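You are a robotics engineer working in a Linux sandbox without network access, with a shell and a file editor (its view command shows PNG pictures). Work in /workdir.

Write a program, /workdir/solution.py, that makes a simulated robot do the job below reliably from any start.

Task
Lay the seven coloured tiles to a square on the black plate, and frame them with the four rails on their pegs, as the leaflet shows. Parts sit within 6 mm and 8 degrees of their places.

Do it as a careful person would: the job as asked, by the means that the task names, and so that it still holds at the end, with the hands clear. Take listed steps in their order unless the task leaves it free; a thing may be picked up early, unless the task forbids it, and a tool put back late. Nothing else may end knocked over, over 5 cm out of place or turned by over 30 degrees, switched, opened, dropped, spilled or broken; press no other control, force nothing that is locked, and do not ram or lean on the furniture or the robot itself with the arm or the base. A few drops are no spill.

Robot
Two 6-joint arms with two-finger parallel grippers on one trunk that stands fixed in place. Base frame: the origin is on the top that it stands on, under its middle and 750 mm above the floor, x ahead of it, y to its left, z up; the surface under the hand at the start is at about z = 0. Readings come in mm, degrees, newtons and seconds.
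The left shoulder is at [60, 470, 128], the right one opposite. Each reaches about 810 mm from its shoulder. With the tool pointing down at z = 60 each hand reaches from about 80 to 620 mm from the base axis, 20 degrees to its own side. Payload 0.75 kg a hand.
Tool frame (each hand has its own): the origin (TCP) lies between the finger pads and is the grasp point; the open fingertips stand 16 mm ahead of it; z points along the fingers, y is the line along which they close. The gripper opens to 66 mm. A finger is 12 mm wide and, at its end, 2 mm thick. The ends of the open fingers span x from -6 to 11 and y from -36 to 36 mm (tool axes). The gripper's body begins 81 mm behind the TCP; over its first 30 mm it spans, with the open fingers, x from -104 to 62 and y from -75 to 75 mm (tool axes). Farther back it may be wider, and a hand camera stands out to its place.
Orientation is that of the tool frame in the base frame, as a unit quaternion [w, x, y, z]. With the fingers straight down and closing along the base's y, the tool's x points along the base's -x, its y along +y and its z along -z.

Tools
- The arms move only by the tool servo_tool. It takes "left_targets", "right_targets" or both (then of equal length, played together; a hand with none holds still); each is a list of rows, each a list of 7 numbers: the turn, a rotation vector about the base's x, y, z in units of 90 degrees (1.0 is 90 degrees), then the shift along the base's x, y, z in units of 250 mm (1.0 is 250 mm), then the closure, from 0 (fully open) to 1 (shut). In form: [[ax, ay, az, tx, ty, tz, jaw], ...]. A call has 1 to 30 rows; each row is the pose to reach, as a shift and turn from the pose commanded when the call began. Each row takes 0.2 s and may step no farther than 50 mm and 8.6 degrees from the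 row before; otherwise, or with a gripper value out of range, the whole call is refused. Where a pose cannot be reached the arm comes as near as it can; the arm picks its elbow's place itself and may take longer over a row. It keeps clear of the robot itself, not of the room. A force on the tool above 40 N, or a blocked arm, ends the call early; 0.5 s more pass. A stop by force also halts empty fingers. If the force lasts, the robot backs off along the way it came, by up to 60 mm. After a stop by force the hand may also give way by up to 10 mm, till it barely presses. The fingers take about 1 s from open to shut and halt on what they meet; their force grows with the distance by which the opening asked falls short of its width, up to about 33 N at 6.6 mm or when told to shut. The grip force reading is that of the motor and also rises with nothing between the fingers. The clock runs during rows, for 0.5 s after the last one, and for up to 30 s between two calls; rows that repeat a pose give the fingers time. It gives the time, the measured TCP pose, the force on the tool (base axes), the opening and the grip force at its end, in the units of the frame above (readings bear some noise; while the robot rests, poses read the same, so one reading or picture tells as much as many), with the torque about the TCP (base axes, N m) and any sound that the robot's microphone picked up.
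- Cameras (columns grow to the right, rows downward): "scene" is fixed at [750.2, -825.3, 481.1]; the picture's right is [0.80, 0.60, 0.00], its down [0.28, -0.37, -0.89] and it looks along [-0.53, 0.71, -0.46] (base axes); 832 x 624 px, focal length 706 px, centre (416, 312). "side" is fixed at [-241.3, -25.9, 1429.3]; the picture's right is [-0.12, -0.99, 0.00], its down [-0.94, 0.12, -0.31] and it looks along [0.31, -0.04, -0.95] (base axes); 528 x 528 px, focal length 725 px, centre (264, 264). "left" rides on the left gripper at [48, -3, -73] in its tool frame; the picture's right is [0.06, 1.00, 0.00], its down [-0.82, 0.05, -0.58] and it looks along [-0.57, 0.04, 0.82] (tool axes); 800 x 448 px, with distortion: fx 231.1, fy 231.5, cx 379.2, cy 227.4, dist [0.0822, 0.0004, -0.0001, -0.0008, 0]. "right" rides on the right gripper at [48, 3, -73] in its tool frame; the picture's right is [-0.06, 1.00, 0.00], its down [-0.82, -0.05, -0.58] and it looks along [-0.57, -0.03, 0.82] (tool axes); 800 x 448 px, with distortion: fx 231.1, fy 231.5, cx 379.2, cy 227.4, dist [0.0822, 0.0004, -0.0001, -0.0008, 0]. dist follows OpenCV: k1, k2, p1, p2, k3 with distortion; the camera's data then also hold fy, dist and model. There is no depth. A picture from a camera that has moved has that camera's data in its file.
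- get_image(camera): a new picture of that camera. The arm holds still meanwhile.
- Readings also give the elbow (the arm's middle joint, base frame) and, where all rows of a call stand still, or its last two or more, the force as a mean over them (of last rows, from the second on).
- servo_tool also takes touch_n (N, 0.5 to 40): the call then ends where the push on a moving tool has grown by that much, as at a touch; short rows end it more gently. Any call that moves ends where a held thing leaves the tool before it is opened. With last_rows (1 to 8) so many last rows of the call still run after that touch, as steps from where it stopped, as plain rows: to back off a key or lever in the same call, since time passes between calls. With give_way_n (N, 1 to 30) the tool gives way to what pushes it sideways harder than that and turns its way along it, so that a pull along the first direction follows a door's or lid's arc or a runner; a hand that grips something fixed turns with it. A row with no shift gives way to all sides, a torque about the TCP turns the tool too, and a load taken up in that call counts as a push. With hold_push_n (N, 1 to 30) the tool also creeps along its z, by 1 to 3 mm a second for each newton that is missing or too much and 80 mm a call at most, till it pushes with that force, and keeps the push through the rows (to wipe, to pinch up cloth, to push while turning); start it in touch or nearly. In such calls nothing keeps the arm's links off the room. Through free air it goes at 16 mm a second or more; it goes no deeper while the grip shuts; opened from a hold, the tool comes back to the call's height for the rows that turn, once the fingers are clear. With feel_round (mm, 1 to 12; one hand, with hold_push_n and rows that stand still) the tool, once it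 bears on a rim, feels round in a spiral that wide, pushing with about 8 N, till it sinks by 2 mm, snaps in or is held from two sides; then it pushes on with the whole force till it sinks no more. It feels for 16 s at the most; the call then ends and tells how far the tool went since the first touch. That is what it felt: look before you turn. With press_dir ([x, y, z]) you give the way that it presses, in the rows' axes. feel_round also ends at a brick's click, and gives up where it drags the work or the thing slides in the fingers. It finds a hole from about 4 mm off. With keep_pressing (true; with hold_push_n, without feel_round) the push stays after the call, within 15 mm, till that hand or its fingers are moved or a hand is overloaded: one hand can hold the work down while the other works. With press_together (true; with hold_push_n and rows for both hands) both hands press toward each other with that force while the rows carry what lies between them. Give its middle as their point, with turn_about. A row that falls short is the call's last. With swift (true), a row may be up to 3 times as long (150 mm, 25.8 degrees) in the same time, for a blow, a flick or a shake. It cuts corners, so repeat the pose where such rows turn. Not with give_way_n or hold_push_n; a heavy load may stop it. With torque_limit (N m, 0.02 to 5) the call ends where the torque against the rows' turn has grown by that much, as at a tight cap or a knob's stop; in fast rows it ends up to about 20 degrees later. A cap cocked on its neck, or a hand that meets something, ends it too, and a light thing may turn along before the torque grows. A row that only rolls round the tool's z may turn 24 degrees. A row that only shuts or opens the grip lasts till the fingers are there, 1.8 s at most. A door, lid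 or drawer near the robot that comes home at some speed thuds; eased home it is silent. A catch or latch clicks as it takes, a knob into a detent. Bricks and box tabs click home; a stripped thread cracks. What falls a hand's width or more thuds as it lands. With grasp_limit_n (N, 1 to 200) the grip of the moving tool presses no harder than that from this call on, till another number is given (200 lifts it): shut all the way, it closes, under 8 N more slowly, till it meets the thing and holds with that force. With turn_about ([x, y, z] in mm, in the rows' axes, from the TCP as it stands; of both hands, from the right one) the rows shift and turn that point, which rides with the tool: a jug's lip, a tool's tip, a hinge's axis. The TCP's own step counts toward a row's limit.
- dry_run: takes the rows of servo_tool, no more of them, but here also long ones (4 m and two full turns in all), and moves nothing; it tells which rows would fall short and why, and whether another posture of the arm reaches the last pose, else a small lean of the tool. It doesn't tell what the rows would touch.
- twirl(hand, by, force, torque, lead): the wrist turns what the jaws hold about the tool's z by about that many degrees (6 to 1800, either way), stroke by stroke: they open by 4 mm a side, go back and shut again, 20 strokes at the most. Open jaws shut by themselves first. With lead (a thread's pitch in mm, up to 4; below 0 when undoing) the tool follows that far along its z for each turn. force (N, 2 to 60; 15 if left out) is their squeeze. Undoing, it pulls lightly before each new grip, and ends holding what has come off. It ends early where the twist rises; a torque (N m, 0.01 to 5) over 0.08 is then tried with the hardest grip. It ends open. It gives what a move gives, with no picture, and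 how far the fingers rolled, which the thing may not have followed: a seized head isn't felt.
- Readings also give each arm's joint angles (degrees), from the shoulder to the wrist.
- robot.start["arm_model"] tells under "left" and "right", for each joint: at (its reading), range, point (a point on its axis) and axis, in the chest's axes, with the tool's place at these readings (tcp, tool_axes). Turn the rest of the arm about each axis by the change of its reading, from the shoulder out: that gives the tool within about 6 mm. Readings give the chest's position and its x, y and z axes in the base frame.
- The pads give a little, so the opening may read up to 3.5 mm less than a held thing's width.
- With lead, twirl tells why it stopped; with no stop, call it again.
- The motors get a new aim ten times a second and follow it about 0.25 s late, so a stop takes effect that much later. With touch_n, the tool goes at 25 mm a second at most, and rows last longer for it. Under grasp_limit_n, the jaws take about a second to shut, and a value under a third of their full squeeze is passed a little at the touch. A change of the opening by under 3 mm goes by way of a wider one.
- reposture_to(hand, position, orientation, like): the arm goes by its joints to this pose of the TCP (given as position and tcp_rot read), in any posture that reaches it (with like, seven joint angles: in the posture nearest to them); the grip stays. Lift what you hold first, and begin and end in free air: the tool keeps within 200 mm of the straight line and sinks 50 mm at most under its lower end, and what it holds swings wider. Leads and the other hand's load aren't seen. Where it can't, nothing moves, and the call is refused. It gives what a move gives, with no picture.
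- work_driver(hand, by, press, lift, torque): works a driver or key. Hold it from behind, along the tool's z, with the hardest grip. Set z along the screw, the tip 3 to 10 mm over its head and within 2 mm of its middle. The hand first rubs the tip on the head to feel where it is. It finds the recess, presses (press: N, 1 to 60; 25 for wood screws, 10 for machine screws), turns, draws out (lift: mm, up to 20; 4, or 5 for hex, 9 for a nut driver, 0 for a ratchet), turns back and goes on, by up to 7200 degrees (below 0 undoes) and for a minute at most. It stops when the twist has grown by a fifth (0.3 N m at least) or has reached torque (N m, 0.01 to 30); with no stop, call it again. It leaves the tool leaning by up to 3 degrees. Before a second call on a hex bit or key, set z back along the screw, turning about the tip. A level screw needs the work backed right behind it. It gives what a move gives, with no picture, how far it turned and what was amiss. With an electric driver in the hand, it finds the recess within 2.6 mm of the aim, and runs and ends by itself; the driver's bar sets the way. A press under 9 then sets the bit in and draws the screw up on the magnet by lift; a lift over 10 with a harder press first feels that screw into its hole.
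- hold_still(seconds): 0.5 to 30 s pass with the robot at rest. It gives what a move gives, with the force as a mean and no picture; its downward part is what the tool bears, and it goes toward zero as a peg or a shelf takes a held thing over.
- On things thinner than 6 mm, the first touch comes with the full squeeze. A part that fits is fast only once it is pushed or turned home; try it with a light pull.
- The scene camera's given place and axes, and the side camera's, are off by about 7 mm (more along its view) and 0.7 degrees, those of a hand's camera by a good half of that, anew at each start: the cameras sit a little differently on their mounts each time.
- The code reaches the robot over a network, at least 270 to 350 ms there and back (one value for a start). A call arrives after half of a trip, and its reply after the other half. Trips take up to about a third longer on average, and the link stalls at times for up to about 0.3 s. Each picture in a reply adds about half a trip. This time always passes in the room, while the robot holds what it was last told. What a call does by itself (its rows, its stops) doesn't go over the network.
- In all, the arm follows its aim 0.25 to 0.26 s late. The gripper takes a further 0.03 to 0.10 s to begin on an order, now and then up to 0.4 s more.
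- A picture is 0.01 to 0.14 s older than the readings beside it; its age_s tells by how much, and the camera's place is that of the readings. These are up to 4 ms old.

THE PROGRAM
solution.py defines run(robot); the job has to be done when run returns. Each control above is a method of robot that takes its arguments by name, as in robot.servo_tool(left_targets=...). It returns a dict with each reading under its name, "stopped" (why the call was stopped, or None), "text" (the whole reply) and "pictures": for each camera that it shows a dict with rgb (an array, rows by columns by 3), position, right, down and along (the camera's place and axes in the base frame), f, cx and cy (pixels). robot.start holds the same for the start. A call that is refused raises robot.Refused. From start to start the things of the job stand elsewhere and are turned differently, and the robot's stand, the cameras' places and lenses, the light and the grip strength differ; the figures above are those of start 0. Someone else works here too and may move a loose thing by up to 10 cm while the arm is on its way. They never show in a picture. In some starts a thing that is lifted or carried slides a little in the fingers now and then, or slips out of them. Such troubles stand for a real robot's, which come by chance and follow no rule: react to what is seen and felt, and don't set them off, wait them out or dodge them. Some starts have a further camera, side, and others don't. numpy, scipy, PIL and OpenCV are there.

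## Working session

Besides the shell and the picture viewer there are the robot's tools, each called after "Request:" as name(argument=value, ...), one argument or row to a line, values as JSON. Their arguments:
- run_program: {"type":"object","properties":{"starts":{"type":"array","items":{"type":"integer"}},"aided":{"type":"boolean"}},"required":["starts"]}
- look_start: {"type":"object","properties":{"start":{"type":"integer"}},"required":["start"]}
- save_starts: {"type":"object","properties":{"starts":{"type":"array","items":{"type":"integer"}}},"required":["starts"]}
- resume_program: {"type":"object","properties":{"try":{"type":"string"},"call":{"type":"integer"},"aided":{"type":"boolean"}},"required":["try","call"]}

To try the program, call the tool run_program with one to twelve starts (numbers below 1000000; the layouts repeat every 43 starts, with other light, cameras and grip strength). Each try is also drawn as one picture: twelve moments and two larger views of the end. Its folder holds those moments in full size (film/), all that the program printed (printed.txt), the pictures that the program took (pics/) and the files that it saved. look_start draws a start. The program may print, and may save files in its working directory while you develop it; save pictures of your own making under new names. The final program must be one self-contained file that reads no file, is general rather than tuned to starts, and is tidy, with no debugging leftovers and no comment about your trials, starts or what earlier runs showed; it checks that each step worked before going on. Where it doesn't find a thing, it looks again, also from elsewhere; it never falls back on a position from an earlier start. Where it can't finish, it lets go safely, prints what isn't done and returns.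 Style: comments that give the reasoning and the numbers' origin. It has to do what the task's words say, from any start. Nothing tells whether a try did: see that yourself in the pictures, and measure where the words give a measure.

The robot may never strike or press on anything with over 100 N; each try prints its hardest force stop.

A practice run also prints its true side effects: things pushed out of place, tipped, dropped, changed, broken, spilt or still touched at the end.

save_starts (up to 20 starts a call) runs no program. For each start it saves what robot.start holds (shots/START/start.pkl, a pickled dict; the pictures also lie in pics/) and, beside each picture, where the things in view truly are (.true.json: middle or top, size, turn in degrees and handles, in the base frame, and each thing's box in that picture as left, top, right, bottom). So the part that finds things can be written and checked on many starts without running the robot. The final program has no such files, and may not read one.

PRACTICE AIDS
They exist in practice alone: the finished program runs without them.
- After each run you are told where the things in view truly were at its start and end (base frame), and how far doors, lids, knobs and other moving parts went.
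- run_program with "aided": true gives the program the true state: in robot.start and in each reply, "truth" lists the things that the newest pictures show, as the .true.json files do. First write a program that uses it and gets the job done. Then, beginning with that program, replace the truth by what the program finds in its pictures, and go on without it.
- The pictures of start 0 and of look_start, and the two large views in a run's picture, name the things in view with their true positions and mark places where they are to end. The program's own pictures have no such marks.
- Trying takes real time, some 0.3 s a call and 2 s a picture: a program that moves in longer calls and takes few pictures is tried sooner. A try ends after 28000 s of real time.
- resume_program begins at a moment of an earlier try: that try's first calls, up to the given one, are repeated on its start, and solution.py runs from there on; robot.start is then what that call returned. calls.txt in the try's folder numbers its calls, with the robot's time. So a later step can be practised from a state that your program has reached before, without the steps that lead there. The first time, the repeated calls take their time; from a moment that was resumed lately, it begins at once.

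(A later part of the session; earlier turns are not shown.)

```bash
cd /workdir && cat src/p6*.py src/p7*.py
```

```text
# ----------------------------------------------------------------- the scene

LEAFLET_HALF, LEAFLET_LENGTH, LEAFLET_LEAN = 211.0, 300.0, 28 * DEG     # an A3 sheet on a stand
BOARD_TOP = 10.0


class Scene:
    """What lies where on the table, as far as the pictures have shown it."""

    def __init__(self):
        self.plate = Body(box(-1, 1, -1, 1) * PLATE_HALF, PLATE_TOP)
        self.anchor = None          # the plate's level pose, which each picture then refines
        self.pegs = [Body(ring(PEG_RADIUS + 0.2, 8), PEG_TOP) for _ in PEGS]
        self.board = Body(box(-95, 95, -100, 100), BOARD_TOP)
        ridge = LEAFLET_LENGTH * np.array([np.sin(LEAFLET_LEAN), np.cos(LEAFLET_LEAN)])
        self.leaflet = Body(np.array([(0, 0), (210, 0), ridge]), 2 * LEAFLET_HALF)      # lies on its side
        self.tiles = {name: Part(name) for name in TILES}
        self.rails = [Part("rail") for _ in range(4)]
        self.parts = [*self.tiles.values(), *self.rails]
        self.grid = Grid(-60, 680, -520, 520, 2.5)
        self.bare = np.zeros(self.grid.shape, bool)       # cells that have shown the bare table

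    def set_plate(self, T):
        for part in self.parts:
            if part.laid:
                part.T = T @ inv(self.plate.T) @ part.T
        self.plate.T = T
        for peg, place in zip(self.pegs, PEGS):
            peg.T = T @ flat(*place)

    def low_things(self, *but):
        return [b for b in (self.plate, self.board, *self.pegs, *self.parts) if b.T is not None and b not in but]

    def floor_at(self, point):
        """Height of the plate, board or table under a point."""
        return max([b.height for b in (self.plate, self.board)
                    if b.T is not None and outside(point, b.footprint) < 0], default=0.0)

    def find_leaflet(self, shots):
        """Slide the sheet's outline about behind the plate until white paper ends just there."""
        papers = []
        for shot in shots:
            rgb = np.float32(shot.rgb / shot.arm.tint)
            top = rgb.max(axis=2)
            papers.append(ramp(np.ptp(rgb, axis=2) / (top + 1), 0.25, 0.15) * ramp(top, 110, 150))

        def border(inset):
            half = LEAFLET_HALF - inset
            face = [(0, y, inset) for y in np.linspace(-200, 200, 40)] + \
                [(0, y, z) for y in (-half, half) for z in np.linspace(10, 230, 30)]
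            return np.array(face) @ rot_y(LEAFLET_LEAN).T

        inner, outer = (np.vstack([border(sign * d) for d in (2, 5, 10)]) for sign in (1, -1))

        def contrast(x):
            total = 0
            for shot, paper in zip(shots, papers):
                a, b = (shot.project(apply(self.plate.T @ flat(*x), p)) for p in (inner, outer))
                both = shot.sees(a) & shot.sees(b)
                total += paper[tuple(np.int32(a[both] + 0.5).T[::-1])].sum()
                total -= paper[tuple(np.int32(b[both] + 0.5).T[::-1])].sum()
            return total

        x = np.array([PLATE_HALF + 70, 0.0, 0.0])
        for ranges in ((70, 200, 20 * DEG), (30, 100, 6 * DEG), (8, 12, 2 * DEG)):
            for step in np.diag(ranges):
                x = max((x + k * step for k in np.linspace(-1, 1, 41)), key=contrast)
        note("leaflet", x, float(contrast(x)))
        if contrast(x) > 100:
            self.leaflet.T = self.plate.T @ flat(*x) @ pose(rot_x(np.pi / 2), (0, LEAFLET_HALF, 0))

    def views(self, shots, grid, z):
        """Each picture as it falls on the plane at height z, with a weight for each cell."""
        points = np.dstack([grid.points, np.full(grid.shape, z)])
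        result = []
        for shot in shots:
            rgb, seen = grid.view(shot, z)
            eye = shot.camera[:3, 3]
            if self.leaflet.T is not None:
                seen &= ~self.leaflet.hides(eye, points)
            glare = ramp(rgb.min(axis=-1), 190, 235)
            result.append((shot, rgb, seen * (1.02 - glare) * ramp(norm(points - eye, axis=-1), 520, 200) ** 2))
        return result

    @staticmethod
    def evidence(views, name):
        """From -1 to 1 for each cell, whether it has the named colour; 0 where no picture tells."""
        votes = sum(weight * (2 * coloured(shot, rgb, name) - 1) for shot, rgb, weight in views)
        return votes / (sum(weight for _, _, weight in views) + 0.01)

    def survey(self, shots):
        """Find the board, the bare table and all parts that are still unknown."""
        low, high = self.views(shots, self.grid, 4), self.views(shots, self.grid, 16)
        self.bare |= self.evidence(low, "table") > 0.3
        if self.board.T is None:
            middle = self.views(shots, self.grid, BOARD_TOP)
            evidence = np.maximum(self.evidence(middle, "board"), -0.5 - 0.5 * self.evidence(middle, "table"))
            evidence[self.grid.mask(self.plate.footprint)] = -1
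            score, x, y, yaw = self.grid.match(evidence, self.board.outline, 10, np.arange(-90, 90, 2) * DEG)
            note("board", float(score), x, y, yaw / DEG)
            self.board.T = flat(x, y, yaw) if score > 0.3 else None
        for part in self.parts * 2:         # twice, since a part that lies on another helps to explain it
            if part.T is None:
                self.spot(part, high if part.is_rail else low, self.grid)
        for part in self.parts:             # the table under and beside a part is bare once that has gone
            if part.T is not None:
                self.bare |= cv2.dilate(np.uint8(self.grid.mask(part.footprint)), np.ones((9, 9), np.uint8)) > 0

    def spot(self, part, views, grid):
        """Match the part's shape to its colour's patches, and keep the first whose outline fits."""
        evidence = self.evidence(views, part.name)
        for other in self.parts:
            if other is not part and other.T is not None:
                evidence[grid.mask(other.footprint)] = -1 if other.name == part.name else 0
        yaws = np.arange(0, 360 / part.folds, 3 if part.is_rail else 8) * DEG
        for _ in range(3):
            score, x, y, yaw = grid.match(evidence, part.outline, 6, yaws)
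            if score < 0.2:
                break
            guess = flat(x, y, yaw, self.floor_at(np.array([x, y])))
            shots = sorted((shot for shot, _, _ in views),
                           key=lambda shot: -np.mean(shot.sees(shot.project(apply(guess, part.corners))))
                           / norm(shot.camera[:3, 3] - guess[:3, 3]) ** 2)[:3]
            if self.measure(part, shots, guess, (9, 6, 4, 2, 2)):
                note("spot", part.name, float(score), part.middle, tilt_of(part.T) / DEG)
                return True
            evidence[grid.mask(hull(apply(guess, part.corners)))] = -1
        return False

    def props(self, part, T):
        """Whether the part, at T, rests on the edge of something or on another part."""
        footprint, middle = hull(apply(T, part.corners)), apply(T, (0, 0, part.height / 2))
        for body in self.low_things(part, *self.pegs):
            if gap_between(footprint, body.footprint) < -1.5:
                if body.middle[2] < middle[2] if body in self.parts else outside(middle, body.footprint) > -3:
                    return True
        return False

    def measure(self, part, shots, guess, reaches, least=0.5):
        """Fit a part that lies somewhere, and keep its pose if the pictures bear it out."""
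        floor = self.floor_at(guess[:2, 3])
        rolls = (0, 35, -35, 90) if part.is_rail else (0,)
        starts = [part.resting(guess, floor, roll * DEG) for roll in rolls] + [guess] * bool(tilt_of(guess) > DEG)
        loose = spread(5, 5, 6, 6) if part.is_rail else spread(5, 3, 3, 6)
        fits = [fit_part(shots, part, start, loose, reaches, self.parts) for start in starts]
        # A part slants only where something props it up ...
        rated = [(fit[1] - (0.08 if self.props(part, fit[0]) else 0.3), fit) for fit in fits]
        # ... else it lies level on a floor of known height, which settles three of the six unknowns.
        for T in (starts[0], max(fits, key=lambda fit: fit[1])[0]):
            on_side = tilt_of(T) > 60 * DEG
            T = part.resting(T, self.floor_at(T[:2, 3]), np.pi / 2 * on_side)
            doubt = np.diag([4, 0.7, 4, 0.004, 0.05, 0.004]) ** 2 if on_side else spread(4, 0.7, 0.2, 3)
            fit = fit_part(shots, part, T, doubt, reaches, self.parts)
            rated.append((fit[1] - 0.3 * self.props(part, fit[0]) - 0.1 * on_side, fit))
        T, support, doubt = max(rated, key=lambda item: item[0])[1]
        note("  measure", part.name, T[:3, 3], yaw_of(T) / DEG, "tilt", tilt_of(T) / DEG, float(support), float(doubt), np.array([r[0] for r in rated]))
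        if support > least and doubt < 4:
            part.T = T if T[2, 2] > 0 else part.rolled(T, np.pi)
            return True
        return False

    def lying_on(self, part):
        """The parts that overlap this one from above."""
        return [other for other in self.parts if other is not part and other.T is not None
                and other.middle[2] > part.middle[2] + 1 and gap_between(part.footprint, other.footprint) < -1.5]

    def refit_plate(self, shot):
        """Follow the plate, which is loose and also seems to shift a little with the arm's posture.

        Returns whether the picture shows it where it is now taken to be.
        """
        T, _, good, wanted = fit_plate(shot, self.anchor, spread(0.8, 0.6, 0.15, 0.25), (4, 2), self.parts)
        if good < 0.9 * wanted or norm(T[:2, 3] - self.anchor[:2, 3]) > 1.2:
            wide, _, more, _ = fit_plate(shot, self.plate.T, spread(4, 0.6, 0.15, 1.5), (12, 8, 4, 2), self.parts)
            if more >= good:
                T, good, self.anchor = wide, more, flat(*wide[:2, 3], yaw_of(wide))
        note("  plate", self.anchor[:2, 3], twist_of(inv(self.anchor) @ T) / [1, 1, 1, DEG, DEG, DEG], good, wanted)
        self.set_plate(T)
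        return good >= 0.7 * wanted

    def free_places(self, part, yaw):
        """Poses in which the part would lie flat on the table, board or plate, with room for fingers."""
        points = self.grid.points[::5, ::5].reshape(-1, 2)
        outline = part.outline @ rot_z(yaw)[:2, :2].T
        rim = np.vstack([outline, (outline + np.roll(outline, 1, axis=0)) / 2])[:, None] + points
        room = cv2.distanceTransform(np.uint8(self.bare), cv2.DIST_L2, 3) * self.grid.cell
        cells = np.int32((rim - self.grid.origin) / self.grid.cell).clip(0, np.array(self.grid.shape) - 1)
        floor = np.where(room[cells[..., 0], cells[..., 1]].min(axis=0) > 12, 0.0, np.nan)
        for body in self.low_things(part):
            near = gap_between(outline, body.footprint, points) < 14
            if body in (self.plate, self.board):
                floor[near] = np.nan
                floor[outside(rim, body.footprint).max(axis=0) < -6] = body.height
            else:
                floor[near] = np.nan
        return [flat(x, y, yaw, z) for (x, y), z in zip(points, floor) if z >= 0]


# ------------------------------------------------------- room for the hand

TRAVEL_HEIGHT = 62.0        # of the fingertips: over every part and switch, yet a short fall for a part that slips
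POLE = Body(ring(36, 8), 1500, np.eye(4))


def rim_points(x0, x1, half, z):
    corners = box(x0, x1, -half, half)
    k = np.arange(0, 1, 0.1)[:, None, None]
    return at_height((corners + k * (np.roll(corners, -1, axis=0) - corners)).reshape(-1, 2), z)


# The open fingers, and the gripper's body as the task gives it, in the hand frame.
HAND_HULL = np.vstack([rim_points(-5, 5, 35, 0), rim_points(-25, 15, 58, -50), rim_points(-104, 62, 75, -97),
                       rim_points(-104, 62, 75, -127), rim_points(-115, 62, 75, -170), rim_points(-45, 45, 45, -230)])
HAND_WAIST = rim_points(-45, 45, 75, -110)       # what of it first meets the arm's own foot


def finger_room(T, gaps, bodies, shifts=np.zeros(2), sides=(-1, 1)):
    """Least distance of the fingers from low things, while the opening is anywhere between the two gaps."""
    room = np.full(shifts.shape[:-1], 20.0)
    for side in sides:
        def section(h):
            outline = box(-TIP_HALF - 0.36 * h, TIP_HALF + 0.2 * h, gaps[0] / 2, gaps[1] / 2 + finger_thickness(h))
            return apply(T, at_height(outline * (1, side), -h))
        tip = section(0)
        for body in bodies:
            depth = body.top - tip[:, 2].min()
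            if depth > -3 and norm(body.T[:2, 3] - T[:2, 3]) < 220:
                beside = gap_between(hull(np.vstack([tip, section(max(depth, 0))])), body.footprint, shifts)
                # Passing over a thing is as good as passing beside it, with a smaller margin.
                room = np.minimum(room, np.maximum(beside, -3 * depth if depth < 0 else -np.inf))
    return room


def finger_thickness(height):
    return 1.6 + 0.45 * height


class Grasp:
    """A way to hold a part, with the hand's pose in the part's frame once the fingers have closed.

    Before that it stands at approach, and each finger has play to spare. Only a fine grasp
    is used to lay a part in its place; the others serve to get it out of an awkward spot.
    """

    def __init__(self, hand, approach, width, play, cost, fine):
        self.hand, self.approach, self.width, self.cost, self.fine = hand, approach, width, cost, fine
        self.opening = min(OPEN, width + 2 * play)

    def aligned(self, grip):
        """The nearest pose in the hand that flat pads allow: slid along them, or turned between them."""
        return twist(twist_of(grip @ self.hand) * (1, 0, 1, 0, 1, 0)) @ inv(self.hand)

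    def doubt(self, slide, swing):
        """Covariance of the held part's pose, in its own axes, if it may have slid and swung so far."""
        R, p = self.hand[:3, :3], self.hand[:3, 3]
        change = np.block([[R, np.cross(p, R.T).T], [np.zeros((3, 3)), R]])
        return change @ np.diag([slide, 0.5, slide, 0.5 * DEG, swing * DEG, 0.6 * DEG]) ** 2 @ change.T


def grasps_of(part):
    """Across the longest side and through the centre of area: a triangle's tip meets the other pad."""
    lengths = norm(np.roll(part.outline, -1, axis=0) - part.outline, axis=1)
    across = normals(part.outline)[lengths > lengths.max() - 1][:max(1, part.folds // 2)]
    slides = {"rail": (0, 20, -20, 40, -40), "green": (0, 9, -9), "red": (0, 7, -7)}.get(part.name, (0,))
    height = 6.5 if part.is_rail else 1.0       # on a rail, the tips stay above the tiles beside it
    grasps = []
    for n, slide, pitch in product(np.vstack([across, -across]), slides, (0, 12, -12, 25, -25)):
        extent = part.corners[:, :2] @ n
        along, width = np.array([n[1], -n[0]]), np.ptp(extent)
        middle = n * (extent.max() + extent.min()) / 2 + slide * along
        hand = hand_pose((*middle, height + TIP_HALF * abs(np.sin(pitch * DEG))),
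                         np.arctan2(along[1], along[0]), pitch * DEG)
        cost, fine = abs(slide) / 20 + abs(pitch) / 8, part.is_rail or not pitch
        grasps += [Grasp(hand, hand, width, 5.5, cost, fine), Grasp(hand, hand, width, 2.2, cost + 1.5, fine)]
        for sign in (1, -1):
            # Off-centre, one finger first draws the part toward the other; askew, they turn it.
            shift = min(15, (OPEN - width) / 2 - 4)
            if shift > 5:
                grasps.append(Grasp(hand, hand @ flat(0, sign * shift), width, shift + 4, cost + 2, False))
            if part.is_rail:
                grasps.append(Grasp(hand, part.rolled(np.eye(4), sign * 20 * DEG) @ hand, width, 8, cost + 1, False))
                upright = part.rolled(np.eye(4), sign * np.pi / 2) @ raised(hand, 2)
                grasps.append(Grasp(upright, upright, RAIL_HEIGHT, 6, cost, False))
            else:
                askew = pose(rot_z(sign * 11 * DEG) @ hand[:3, :3], hand[:3, 3])
                grasps.append(Grasp(hand, askew, width, 6.5, cost + 3 + 2 * (width > 60), False))
        if not part.is_rail:
            grasps.append(Grasp(raised(hand, 1.5), raised(hand, 1.5), width, 4, cost + 2, False))
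    return grasps


class Planner:
    """Chooses poses and paths that the arms reach without meeting the leaflet, the trunk or themselves."""

    def __init__(self, scene):
        self.scene = scene

    def clearance(self, arm, T, load=np.zeros((0, 3))):
        """Distance of the hand, its load and the forearm from the leaflet and the trunk."""
        wrist = apply(T, (0, 0, -WRIST_TO_TCP - TCP_TO_TIP))
        forearm = wrist + np.outer((50, 100, 150), unit(arm.shoulder - wrist))
        points = apply(T, np.vstack([HAND_HULL, load]))
        return min(min(body.beyond(points).max(axis=1).min(), body.beyond(forearm).max(axis=1).min() - 45)
                   for body in (POLE, self.scene.leaflet) if body.T is not None)

    def cost(self, arm, T):
        """How ill the pose suits the arm, with room to come down on it; infinite where it cannot."""
        if T[2, 2] > -0.69 or norm(T[:2, 3] - arm.shoulder[:2]) > 690 or not arm.reaches(raised(T, 55)):
            return np.inf
        q = arm.joints_for(T)
        spare = np.minimum(q - JOINT_LOW, JOINT_HIGH - q) / DEG
        clearance = self.clearance(arm, T)
        foot = norm(apply(T, HAND_WAIST)[:, :2] - arm.shoulder[:2], axis=1).min()
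        if spare.min() < 4 or clearance < 5 or foot < 82 or apply(T, HAND_HULL[80:])[:, 2].min() < 28:
            return np.inf
        return 3 * ramp(spare[2], 30, 5) + ramp(spare[5], 40, 4) + 4 * ramp(clearance, 35, 5) \
            + 5 * ramp(foot, 115, 85) + 5 * ramp(abs(T[2, 1]), 0.15, 0.7)

    def route(self, arm, A, B, load):
        """Corners of the shortest clear way from A to B, round the leaflet and the trunk."""
        def pulled(T, x):
            return moved(T, (x - T[0, 3], 0, 0))

        def between(x, turned):
            return pose(turned[:3, :3], (x, *(A[1:3, 3] + B[1:3, 3]) / 2))

        ways = [[B]]
        for x in (180, 240, 300, 360):
            ways += [[between(x, A), B], [between(x, B), B], [pulled(A, x), B], [pulled(B, x), B],
                     [pulled(A, x), pulled(B, x), B]]
        ways.sort(key=lambda way: sum(norm(a[:3, 3] - b[:3, 3]) + 20 for a, b in zip([A] + way, way)))

        def margin(T):
            foot = norm(T[:2, 3] - arm.shoulder[:2]) - 190
            return min(self.clearance(arm, T, load), foot) if arm.joints_for(T)[2] > JOINT_LOW[2] - 3 * DEG else -50

        wanted = min(30, margin(A), margin(B)) - 2
        worst = []
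        for way in ways:
            worst.append(min(margin(T) for a, b in zip([A] + way, way) for T in arm.line(a, b, 20)))
            if worst[-1] >= wanted:
                return way
        note("route", float(max(worst)), float(wanted))
        if max(worst) < min(wanted, 3) - 3:
            raise Trouble(f"no clear way for the {arm.name} hand")
        return ways[int(np.argmax(worst))]
```

```bash
cd /workdir && cat src/p8*.py src/p9*.py
```

```text
# ------------------------------------------------------------ single actions

class Hands:
    """Looking, picking, setting down and sliding, with one arm at a time."""

    def __init__(self, robot):
        self.arms = [Arm(robot, "left"), Arm(robot, "right")]
        self.scene = Scene()
        self.planner = Planner(self.scene)
        self.grasps = {part: grasps_of(part) for part in self.scene.parts}
        self.active = None              # the arm that is out over the table
        self.held = None                # the part in its fingers ...
        self.grasp = None               # ... how it was taken ...
        self.grip = None                # ... and that part's pose in the hand frame
        self.plate_seen = True          # whether the last picture of the plate showed it in its place

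    def park(self):
        arm, self.active = self.active, None
        if arm:
            self.move(arm, hand_pose((270, 440 * arm.side, 210), -45 * DEG * arm.side))

    def travel(self, arm, T):
        if arm is not self.active:
            self.park()
            self.active = arm
        self.move(arm, T)

    def move(self, arm, T):
        load = apply(self.grip, self.held.corners) if self.held else np.zeros((0, 3))
        start, end = (raised(X, max(0, TRAVEL_HEIGHT - X[2, 3])) for X in (arm.hand, T))
        way = self.planner.route(arm, start, end, load)
        stopped = arm.go(*([start] if start[2, 3] > arm.hand[2, 3] + 15 else []), *way, step=40)
        note("move", arm.name, T[:3, 3], yaw_of(T @ DOWN) / DEG, len(way), "miss", arm.hand[:3, 3] - end[:3, 3], stopped)
        self.feel(arm)
        if norm(arm.hand[:3, 3] - end[:3, 3]) > 12 and not stopped:
            stopped = arm.go(end)
        if stopped or norm(arm.hand[:3, 3] - end[:3, 3]) > 25:
            raise Trouble(f"the {arm.name} hand did not get where it should: {stopped}")

    def allowed(self, arm, T):
        """Near its trunk or the arm's own foot, the robot has the last word on a pose."""
        if norm(T[:2, 3]) > 175 and norm(T[:2, 3] - arm.shoulder[:2]) > 230:
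            return True
        if arm is not self.active:
            self.park()
        start = hand_pose(arm.shoulder * (1, 1, 0) + (250, -200 * arm.side, 90), -40 * DEG * arm.side)
        way = [start] + arm.line(start, raised(T, 60), 150)[::-3][::-1]
        return arm.would_reach(way, [moved(T, d) for d in ((2, 2, 10), (-2, -2, 6), (2, -2, 2), (-2, 2, -1))])

    def overlook(self, point, height):
        """Pictures of a place from one side after another, the handiest first."""
        ways = []
        for arm, yaw, back in product([self.active] if self.held else self.arms,
                                      np.arange(0, 360, 30) * DEG, (0, 50, 100, 150)):
            T = hand_pose(point * (1, 1, 0) + rot_z(yaw) @ (-back, 0, height), yaw)
            ways.append((self.planner.cost(arm, raised(T, -20)) + back / 40 + 2 * (arm is not self.active)
                         + 4 * ramp(norm(T[:2, 3] - arm.shoulder[:2]), 290, 220)
                         + 4 * ramp(norm(T[:2, 3]), 200, 150), arm, yaw, T))
        taken = []
        for cost, arm, yaw, T in sorted(ways, key=lambda way: way[0]):
            if cost < 9 and all(abs(wrap(yaw - other)) > 80 * DEG for other in taken):
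                taken.append(yaw)
                self.travel(arm, T)
                yield self.look(arm)

    def look(self, arm):
        """A picture, from which the held part, the plate and the parts on it are measured anew."""
        shot, scene = arm.look(), self.scene
        self.feel(arm)
        if self.held:
            # The part may have slid in the fingers: a second, wider search shows that.
            part, prior = self.held, shot.hand @ self.grasp.aligned(self.grip)
            fits = [fit_part([shot], part, prior, self.grasp.doubt(slide, swing), reaches, lifted=True)
                    for slide, swing, reaches in ((1.5, 0.7, (6, 4, 2, 2)), (6, 10, (20, 14, 8, 4, 2, 2)))]
            T, support, _ = fits[1] if fits[1][1] > fits[0][1] + 0.1 else fits[0]
            note("  held", part.name, twist_of(self.grasp.hand @ inv(shot.hand) @ T) / [1, 1, 1, DEG, DEG, DEG], float(fits[0][1]), float(fits[1][1]), "gap", arm.gap)
            if support > 0.4:
                self.grip = inv(shot.hand) @ T
            part.T = shot.hand @ self.grip
        if norm(shot.hand[:2, 3] - scene.anchor[:2, 3]) < 130:
            self.plate_seen = scene.refit_plate(shot)
            for part in scene.parts:
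                if part.laid:
                    self.follow_up(shot, part)
        return shot

    def feel(self, arm):
        """Check that the held part is still between the fingers."""
        if self.held and arm.gap < self.grasp.width - 6:
            part, self.held = self.held, None
            part.lose(arm.hand[:3, 3])
            raise Trouble(f"{part} slipped out of the fingers")

    def follow_up(self, shot, part):
        """Update a part that lies on the plate; what the picture does not show stays as it was."""
        plate = self.scene.plate.T
        T = inv(plate) @ part.T
        guess = plate @ flat(*T[:2, 3], yaw_of(T), PLATE_TOP)
        T, support, doubt = fit_part([shot], part, guess, spread(1.5, 0.4, 0.3, 1.5), (6, 3, 2), self.scene.parts)
        if support > 0.6:
            part.T = T
        note("  laid", part.name, self.offset(part), float(support), float(doubt))

    def offset(self, part):
        """The part's distance from its place: away, to the left, up (mm) and turned (degrees)."""
        T = inv(self.scene.plate.T) @ part.T
        return np.r_[T[:3, 3] - part.home[:3, 3], wrap(yaw_of(T) - yaw_of(part.home), 2 * np.pi / part.folds) / DEG]

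    def hover(self, arm, T):
        """Bring the hand over a pose on the plate, and look; someone may have moved the plate meanwhile."""
        scene = self.scene
        place = inv(scene.plate.T) @ T
        self.travel(arm, raised(T, 45))
        self.look(arm)
        if not self.plate_seen:
            self.find_plate()
            self.travel(arm, raised(scene.plate.T @ place, 45))
            self.look(arm)

    def find_plate(self):
        scene, shots = self.scene, []
        for shot in self.overlook(scene.anchor[:3, 3], 170):
            shots.append(shot)
            T, _, good, wanted = fit_plate(shot, spot_plate(shots)[0], spread(8, 0.6, 0.15, 3), (14, 8, 5, 3, 2))
            note("find plate", T[:2, 3], yaw_of(T) / DEG, good, wanted)
            if good > max(40, 0.6 * wanted):
                scene.anchor = flat(*T[:2, 3], yaw_of(T))
                scene.set_plate(T)
                return

    def rehearse(self, arm, T, height):
        """Practise the descent in the air above T until the arm ends where it is asked to."""
        for trust in (0.9, 0.6, 0.5):
            miss = arm.land(raised(T, height), trust)
            note("  rehearse", miss)
            if norm(miss) < (1.2 if trust > 0.8 else 1.8):
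                break

    def descend(self, arm, T, beside, above):
        """Land on T within these tolerances; the fingers may end on something, which shows as height."""
        for _ in range(4):
            self.rehearse(arm, T, 16)
            miss = arm.land(T, 0.0)
            note("  land", miss, "force", arm.force)
            if norm(miss[:2]) < beside and miss[2] < above:
                return
        raise Trouble(f"the {arm.name} hand does not come down where it should")

    def room_for(self, part, grasp, but=()):
        """How much room the open fingers have beside other things and above the table."""
        T = part.T @ grasp.approach
        tips = apply(T, at_height(box(-TIP_HALF, TIP_HALF, -grasp.opening / 2, grasp.opening / 2), 0))
        return min(finger_room(T, (grasp.width, grasp.opening), self.scene.low_things(part, *but)),
                   3 * tips[:, 2].min() + 3)

    def pick(self, arm, part, grasp):
        scene, self.grasp = self.scene, grasp
        room = self.room_for(part, grasp)
        arm.aim_gap(OPEN)
        self.travel(arm, raised(part.T @ grasp.approach, 55))
        shots = [self.look(arm)]
        self.confirm(part, shots)
        for other in scene.parts:
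            if other.T is not None and other is not part and not other.laid \
                    and gap_between(other.footprint, part.footprint) < 25:
                scene.measure(other, shots, other.T, (9, 6, 4, 2, 2), least=0.75)
        if self.planner.cost(arm, part.T @ grasp.approach) == np.inf or self.room_for(part, grasp) < min(room - 1, 0.5):
            raise Trouble(f"seen from close by, {part} needs another grasp")
        arm.aim_gap(grasp.opening)
        arm.land(raised(part.T @ grasp.approach, 22), 1.0)
        self.confirm(part, shots[:int(tilt_of(part.T) > 2 * DEG)] + [self.look(arm)])
        self.descend(arm, part.T @ grasp.approach, np.clip((grasp.opening - grasp.width) / 2 - 0.4, 1.3, 2.5), 1.8)
        grip = inv(arm.hand @ inv(grasp.approach) @ grasp.hand) @ part.T
        arm.set_gap(0)
        note("  closed", arm.gap, float(grasp.width))
        if not -5 < arm.gap - grasp.width < (2 if grasp.fine else 5):
            arm.set_gap(grasp.opening)
            raise Trouble(f"the fingers did not close on {part}")
        self.held, self.grip, part.laid = part, grasp.aligned(grip), False
        arm.rise(45)
        self.look(arm)

    def confirm(self, part, shots):
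        """Measure a part from close by, just before it is taken."""
        if not self.scene.measure(part, shots, part.T, (14, 8, 4, 2, 2)):
            part.lose()
            raise Trouble(f"{part} is no longer where it was")

    def release(self, arm, play):
        """Open by so much on each side, and go up with the fingers still that close."""
        arm.set_gap(min(OPEN, arm.gap + 1.3 + 2 * play))
        part, self.held, self.grasp = self.held, None, None
        part.T = arm.hand @ self.grip
        arm.rise(45)
        arm.aim_gap(OPEN)

    def set_down(self, arm, T):
        """Leave the held part at a free place."""
        part = self.held
        self.travel(arm, raised(T @ inv(self.grip), 45))
        self.look(arm)
        hand = T @ inv(self.grip)
        arm.land(raised(hand, 16), 1.0)
        miss = arm.land(raised(hand, 0.5), 0.0)
        note("  set down", miss)
        self.feel(arm)
        self.release(arm, 5)
        part.T = part.resting(part.T, self.scene.floor_at(T[:2, 3]), 0)

    def push(self, arm, tip, stroke):
        """Set the shut fingers down and open them, so that one of them pushes a tile along.

        The jaws move far more exactly than the arm does. stroke(hand) gives the opening that
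        brings the finger to its goal from where the hand has really come to rest.
        """
        arm.aim_gap(1.0)
        self.travel(arm, raised(tip, 45))
        arm.land(raised(tip, 20), 1.0)
        self.descend(arm, tip, 2.0, 1.3)
        before = arm.hand
        arm.set_gap(stroke(before))
        note("  pushed", float(stroke(before)), arm.gap, "gave", arm.hand[:3, 3] - before[:3, 3], "force", arm.force)
        arm.set_gap(1.0)
        arm.rise(45)
        arm.set_gap(OPEN)


# ------------------------------------------------------------------- the job

# Until the last tile is in, each waits this far from its place (away, to the left), so that
# the next one finds a gap of 2 mm or more on every side. The pegs leave 5.4 mm for that.
WAITING = {"pink": (0.4, 3.6), "blue": (0.4, -0.4), "yellow": (-0.7, 2.8), "orange": (-2.2, 0.2),
           "red": (-4.2, 0.8), "purple": (-3.8, 3.8), "green": (-1.6, 1.6)}
SNUG = (0.4, -0.4)          # the frame is that much wider than the square, on each side
# The rails' places in the leaflet's order: far, right, left, near.
RAIL_HOMES = [flat(0, 0, k * np.pi / 2) @ flat(73.4, 9.1, np.pi / 2, PLATE_TOP) for k in (0, 3, 1, 2)]


def view_pose(target, yaw, pitch, roll, distance):
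    """A hand pose that has the target in the clear part of the picture, above the fingers."""
    T = hand_pose((0, 0, 0), yaw, pitch, roll)
    return moved(T, target - apply(T, (45.0, 0, -94) + distance * np.array([-0.17, 0, 0.985])))


class Job(Hands):

    def get_to_know(self):
        """Look over the table with both hands, and calibrate them on their fingers and the plate."""
        scene, shots = self.scene, {}
        for self.active in self.arms:
            self.park()
        for arm in self.arms:
            shots[arm] = self.sweep(arm)
            self.travel(arm, hand_pose((200, 260 * arm.side, 160), -90 * DEG * arm.side, -20 * DEG))
            arm.set_gap(16)
            narrow = arm.look()
            arm.aim_gap(OPEN)
            arm.mount = find_mount(shots[arm] + [narrow], arm.mount)
            arm.tint = np.median([shot.table / shot.table[1] for shot in shots[arm]], axis=0) \
                * TABLE_COLOUR[1] / TABLE_COLOUR
            for shot in shots[arm]:
                shot.update()
        plate, score = spot_plate([shot for arm in self.arms for shot in shots[arm][2:]])
        note("plate", plate[:2, 3], yaw_of(plate) / DEG, float(score))
        views = []
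        for arm in self.arms[::-1]:
            plate = self.calibrate_arm(arm, plate, views)
        self.plate = plate
        scene.set_plate(plate)
        shots = sum(shots.values(), []) + [shot for shot, _, _ in views]
        for shot in shots:
            shot.update()
        scene.find_leaflet(shots)
        scene.survey(shots)

    def sweep(self, arm):
        """Pictures of this arm's half of the table, from well above all that stands on it."""
        shots = []
        for y, pitch in ((480, 0), (360, 0), (240, 0), (120, 0), (100, 24)):
            self.travel(arm, hand_pose((290, y * arm.side, 205 - 1.2 * pitch), -90 * DEG * arm.side, pitch * DEG))
            shots.append(arm.look())
        return shots

    def calibrate_arm(self, arm, plate, views):
        """Add this arm's views of the plate, from many sides, and refit its errors after each."""
        toward = unit((plate[:3, 3] - arm.shoulder) * (1, 1, 0))
        own = 0
        for yaw, pitch, roll, distance in ((0, 15, 0, 290), (55, 10, 20, 260), (100, -10, 25, 230), (25, 10, 0, 190),
                                           (-55, 10, -20, 260), (-100, -10, -25, 230)):
            T = view_pose(plate[:3, 3], arm.bearing(plate[:3, 3]) + yaw * DEG, pitch * DEG, roll * DEG, distance)
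            places = (moved(T, -k * toward) for k in range(0, 200, 5))
            T = next((T for T in places if self.planner.cost(arm, raised(T, -20)) < 3.5
                      and T[0, 3] < plate[0, 3] + 10), None)
            if T is None:
                continue
            self.travel(arm, T)
            shot = arm.look()
            guess, reaches = (plate, (10, 6, 3, 2)) if own >= 2 else (spot_plate([shot])[0], (24, 14, 8, 5, 3, 2))
            seen, information, count = fit_plate(shot, guess, spread(15, 15, 5, 5), reaches)
            note(arm.name, yaw, "n", count, twist_of(inv(plate) @ seen) / [1, 1, 1, DEG, DEG, DEG])
            if count > 50:
                views.append((shot, inv(shot.camera) @ seen, information))
                plate, misses = calibrate(self.arms, views, plate)
                own += 1
        note("calibrated", arm.name, np.sqrt((misses ** 2).mean(0)), arm.errors / np.r_[[DEG] * 6, [1] * 6, [DEG] * 3])
        return plate

    def ways_to_take(self, part, T, fine=False):
        """(cost, arm, grasp) for taking the part as it lies at T, or for leaving it there."""
        others = self.scene.low_things(part)
        ways = []
        for grasp in grasps_of(part):
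            if grasp.fine or not fine:
                hand = T @ grasp.hand
                costs = [(self.planner.cost(arm, hand), arm) for arm in self.arms]
                if min(cost for cost, _ in costs) < np.inf:
                    room = 9.0 if fine else finger_room(hand, (grasp.width, grasp.opening), others)
                    ways += [(cost + grasp.cost + 8 * ramp(room, 2, -3), arm, grasp) for cost, arm in costs]
        return sorted((way for way in ways if way[0] < np.inf), key=lambda way: way[0])

    def direct_ways(self, part, T, goal):
        """(cost, arm, grasp, goal) for bringing the part from T to the goal in one grasp."""
        ways = [(cost + self.planner.cost(arm, end @ grasp.hand), arm, grasp, end)
                for cost, arm, grasp in self.ways_to_take(part, T) if grasp.fine for end in part.alike(goal)]
        return sorted((way for way in ways if way[0] < np.inf), key=lambda way: way[0])

    def fetch(self, part, goal):
        """Take the part so that it can be laid at the goal, by way of a free place if need be."""
        for _ in range(3):
            for cost, arm, grasp, end in self.direct_ways(part, part.T, goal)[:8]:
                if cost < 7 and self.planner.allowed(arm, part.T @ grasp.hand):
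                    note("fetch", part.name, arm.name, float(cost), float(grasp.cost))
                    self.pick(arm, part, grasp)
                    return arm, grasp, end
            self.hand_over(part, goal)
        raise Trouble(f"no hand can bring the {part.name} part to its place")

    def hand_over(self, part, goal):
        """Move the part to a free place from which one of the hands can bring it to the goal."""
        first = next((way for way in self.ways_to_take(part, part.T)[:25]
                      if self.planner.allowed(way[1], part.T @ way[2].hand)), None)
        if first is None:
            raise Trouble(f"no hand can take the {part.name} part")
        _, arm, grasp = first
        ends = [(self.planner.cost(taker, end @ g.hand) + g.cost, taker, g)
                for g in grasps_of(part) if g.fine for end in part.alike(goal) for taker in self.arms]
        ends = sorted(ends, key=lambda end: end[0])[:4]
        taker = ends[0][1]
        places = [T for yaw in np.arange(0, 360, 30) * DEG for T in self.scene.free_places(part, yaw)]

        def remoteness(T):
            return max(norm(T[:2, 3] - a.shoulder[:2]) for a in (arm, taker)) + 3 * max(0, 160 - norm(T[:2, 3])) \
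                + 0.3 * norm(T[:2, 3] - goal[:2, 3]) + 30 * (T[2, 3] == PLATE_TOP)

        rated = [(self.planner.cost(arm, T @ grasp.hand) + remoteness(T) / 40
                  + min(cost + self.planner.cost(a, T @ g.hand) for cost, a, g in ends), T)
                 for T in sorted(places, key=remoteness)[:200]]
        for cost, T in sorted(rated, key=lambda item: item[0])[:10]:
            if cost < np.inf and self.planner.allowed(arm, T @ grasp.hand):
                note("hand over", part.name, arm.name, "at", T[:3, 3], yaw_of(T) / DEG, float(cost))
                self.pick(arm, part, grasp)
                self.set_down(arm, T, grasp.width)
                return
        raise Trouble(f"no free place for the {part.name} part")

    def lay_rail(self, rail, home):
        scene = self.scene
        rail.home = home
        arm, grasp, end = self.fetch(rail, self.plate @ home)
        end = inv(self.plate) @ end
        entry = PEG_TOP - PLATE_TOP - 1.5           # the holes just over the pegs' bevels

        def hand(height):
            return raised(scene.plate.T @ end, height) @ inv(self.grip)

        self.travel(arm, hand(50))
        self.look(arm)
        for _ in range(4):
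            arm.land(hand(entry + 14), 1.0)
            self.look(arm)
            self.rehearse(arm, hand(entry), 8)
            miss = arm.land(hand(entry), 0.0)
            note("  entry", miss, arm.force)
            arm.go(hand(-1.0), step=2.5, trust=0.0)
            height = (inv(hand(0)) @ arm.hand)[2, 3]
            note("  seat", arm.hand[:3, 3] - hand(0)[:3, 3], arm.force)
            if -height < 3:
                break
        self.release(arm, grasp.width + 2)
        rail.T, rail.laid = scene.plate.T @ end, True
        arm.set_gap(OPEN)
        self.look(arm)

    def staging(self, part, goal, width):
        """The pose nearest to the goal at which there is room to let go of the held tile, and that room."""
        scene = self.scene
        others = scene.low_things(part, scene.plate, scene.board)
        shifts = Grid(-14, 14.1, -14, 14.1, 0.25).points
        outline = hull(apply(goal, part.corners))
        room = np.min([gap_between(outline, body.footprint, shifts) for body in others], axis=0)
        best = (np.inf,)
        # Lower is gentler; from 6 mm up the fingertips stay above the tiles round about.
        for height in (1.2, 6.0 - (inv(self.grip))[2, 3]):
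            hand = raised(goal, height) @ inv(self.grip)
            fingers = finger_room(hand, (width, width + 1.5), others, shifts) + 1.0
            cost = 0.05 * norm(shifts, axis=-1) + 0.05 * height + ramp(np.minimum(room, fingers), 2.5, -7.5) ** 2 * 60
            i = np.unravel_index(cost.argmin(), cost.shape)
            if cost[i] < best[0]:
                best = (cost[i], moved(goal, (*shifts[i], height)), min(room[i], fingers[i]))
        note("  staging", best[1][:3, 3] - goal[:3, 3], "room", float(best[2]))
        return best[1:]

    def lay_tile(self, part):
        scene = self.scene
        # Pink is pushed at a slant, so it starts as far to the left as it has to stay off the rail.
        shift = (-6.5, 10.5) if part.name == "pink" else WAITING[part.name]
        arm, grasp, end = self.fetch(part, self.plate @ moved(part.home, (*shift, 0)))
        end = inv(self.plate) @ end

        def hand():
            return self.staging(part, scene.plate.T @ end, grasp.width)[0] @ inv(self.grip)

        self.travel(arm, raised(hand(), 45))
        self.look(arm)
        arm.land(raised(hand(), 16), 1.0)
        self.look(arm)
        T = hand()
        self.rehearse(arm, T, 12)
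        self.descend(arm, T, 1.3, 1.8)
        self.release(arm, grasp.width)
        part.T, part.laid = raised(part.T, PLATE_TOP - part.T[2, 3]), True
        note("  released at", self.offset(part))
        arm.set_gap(OPEN)
        self.look(arm)

    def pushes(self, goals, tolerance):
        """(need, part, side, point on it) for each push that would bring a tile nearer to its goal."""
        scene, found = self.scene, []
        for part, shift in goals.items():
            goal = min(part.alike(scene.plate.T @ moved(part.home, (*shift, 0))),
                       key=lambda G: abs(yaw_of(inv(G) @ part.T)))
            for i, n in enumerate(part.normals[:-2]):
                ends = at_height(part.outline[[i, (i + 1) % len(part.outline)]], 0)
                out = apply(inv(goal) @ part.T, 0.85 * ends + 0.15 * ends[::-1]) @ n - part.offsets[i]
                if out.max() > tolerance and out.mean() > 0.3 * tolerance:
                    found.append((out.max(), part, goal, i))
        return sorted(found, key=lambda item: -item[0])

    def nudge(self, part, goal, i, beyond):
        """Push side i of the tile to where it belongs, and that much beyond. False if no finger fits in."""
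        scene = self.scene
        n, height = part.normals[i], 1.8
        along = np.cross((0, 0, 1), n)
        ends = at_height(part.outline[[i, (i + 1) % len(part.outline)]], 0) @ along
        direction = -(goal[:3, :3] @ n)[:2]
        others = scene.low_things(part, scene.plate, scene.board)
        ways = []
        for slide in sorted(np.arange(-30, 31, 1.5), key=abs):
            if not ends[0] + 7 < slide < ends[1] - 7:
                continue
            point = n * part.offsets[i] + slide * along
            out = apply(inv(goal) @ part.T, point) @ n - part.offsets[i]
            back = out + 3.0 + finger_thickness(TILE_HEIGHT - height)
            for flip in (0, np.pi):
                tip = goal @ hand_pose(point + back * n + (0, 0, height), np.arctan2(along[1], along[0]) + flip)
                gap = 2 * (out + 3.0 + beyond)
                front = int(np.sign(tip[:2, 1] @ direction))
                # The pushing finger may meet other tiles at the very end of its way, and move them too.
                room = min(finger_room(tip, (0, gap + 2), others, sides=(-front,)),
                           finger_room(tip, (0, gap - 2 * beyond - 3), others, sides=(front,)))
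                if room > 1.2:
                    ways += [(self.planner.cost(arm, tip) + abs(slide) / 4 + ramp(room, 3, 1) + (arm is not self.active)
                              + abs(yaw_of(inv(tip) @ arm.hand)) / 4, arm, tip) for arm in self.arms]
        cost, arm, tip = min(ways, key=lambda way: way[0], default=(np.inf, None, None))
        if cost == np.inf:
            return False

        def stroke(hand):
            T = inv(goal) @ hand
            return 2 * (T[:3, 3] @ n - part.offsets[i] - finger_thickness(TILE_HEIGHT - max(T[2, 3], 0)) + beyond)

        note("nudge", part.name, i, arm.name, float(cost), "from", self.offset(part))
        self.push(arm, tip, direction, stroke)
        out = (inv(goal) @ part.T)[:3, 3] @ n
        part.T = moved(part.T, (*(direction * max(out, 0)), 0))
        self.look(arm)
        return True

    def tidy(self, goals, tolerance, firm=(), rounds=5):
        """Slide laid tiles to their goals, the worst first. Firm ones end against the rails."""
        for _ in range(rounds):
            if not any(self.nudge(part, goal, i, 2.5 if part in firm else 0.2)
                       for _, part, goal, i in self.pushes(goals, tolerance)):
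                break

    def nearest_rail(self, home):
        rails = [rail for rail in self.scene.rails if not rail.laid and rail.T is not None]

        def effort(rail):
            ways = self.direct_ways(rail, rail.T, self.plate @ home)
            return min(ways[0][0] if ways else 10, 10) + tilt_of(rail.T) * 20 + 20 * len(self.scene.lying_on(rail))
        return min(rails, key=effort)

    def search(self, part):
        """Look for a missing part round its last place, then over the whole table."""
        scene, shots = self.scene, []
        for shot in self.overlook(part.last, 120) if part.last is not None else ():
            shots.append(shot)
            if scene.spot(part, scene.views(shots, scene.grid, 16 if part.is_rail else 6), scene.grid):
                return
        part.last = None
        scene.survey([shot for arm in self.arms for shot in self.sweep(arm)])
        if part.T is None:
            raise Trouble(f"the {part.name} part is nowhere to be seen")

    def recover(self):
        """Get the hand up and empty after a step that went wrong."""
        arm = self.active
        if arm.hand[2, 3] < TRAVEL_HEIGHT - 10:
            arm.rise(TRAVEL_HEIGHT - arm.hand[2, 3])
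        if self.held:
            self.look(arm)
            self.put_away(arm)
        arm.set_gap(OPEN)

    def put_away(self, arm):
        part = self.held
        places = [T for yaw in yaw_of(part.T) + np.arange(0, 360, 45) * DEG for T in self.scene.free_places(part, yaw)]
        places.sort(key=lambda T: norm(T[:2, 3] - arm.shoulder[:2] * (1, 0.3) - (200, 0)) + 200 * (T[2, 3] == PLATE_TOP))
        T = min(places[:100], key=lambda T: self.planner.cost(arm, T @ inv(self.grip)))
        self.set_down(arm, T, self.grasp.width)

    def mount_rail(self, home):
        if not any(rail.laid and rail.home is home for rail in self.scene.rails):
            if not any(not rail.laid and rail.T is not None for rail in self.scene.rails):
                self.search(next(rail for rail in self.scene.rails if rail.T is None))
            self.lay_rail(self.nearest_rail(home), home)
            keep(self)

    def build(self):
        tiles = self.scene.tiles
        for part in self.scene.parts:
            if part.T is None and part.last is not None:
                self.search(part)
        for home in RAIL_HOMES[:2]:
            self.mount_rail(home)
        goals = {}
        for name, part in tiles.items():
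            goals[part] = WAITING[name]
            if name == "blue":
                goals[tiles["pink"]] = SNUG
            if part.laid:
                continue
            if part.T is None:
                self.search(part)
            self.lay_tile(part)
            keep(self)
            if name == "blue":
                self.tidy({part: SNUG}, 1.0, firm=[part])
            if name != "green":
                self.tidy(goals, 1.3, firm=[tiles["pink"]] if name != "pink" else [])
            keep(self)
        self.tidy(dict.fromkeys(tiles.values(), SNUG), 0.8, rounds=10)
        keep(self)
        for home in RAIL_HOMES[2:]:
            self.mount_rail(home)
        self.park()

    def work(self):
        for _ in range(8):
            try:
                return self.build()
            except Trouble as trouble:
                print(trouble)
                note("TROUBLE", trouble)
                self.recover()


def run(robot):
    job = Job(robot)
    job.get_to_know()
    keep(job)
    job.work()
```

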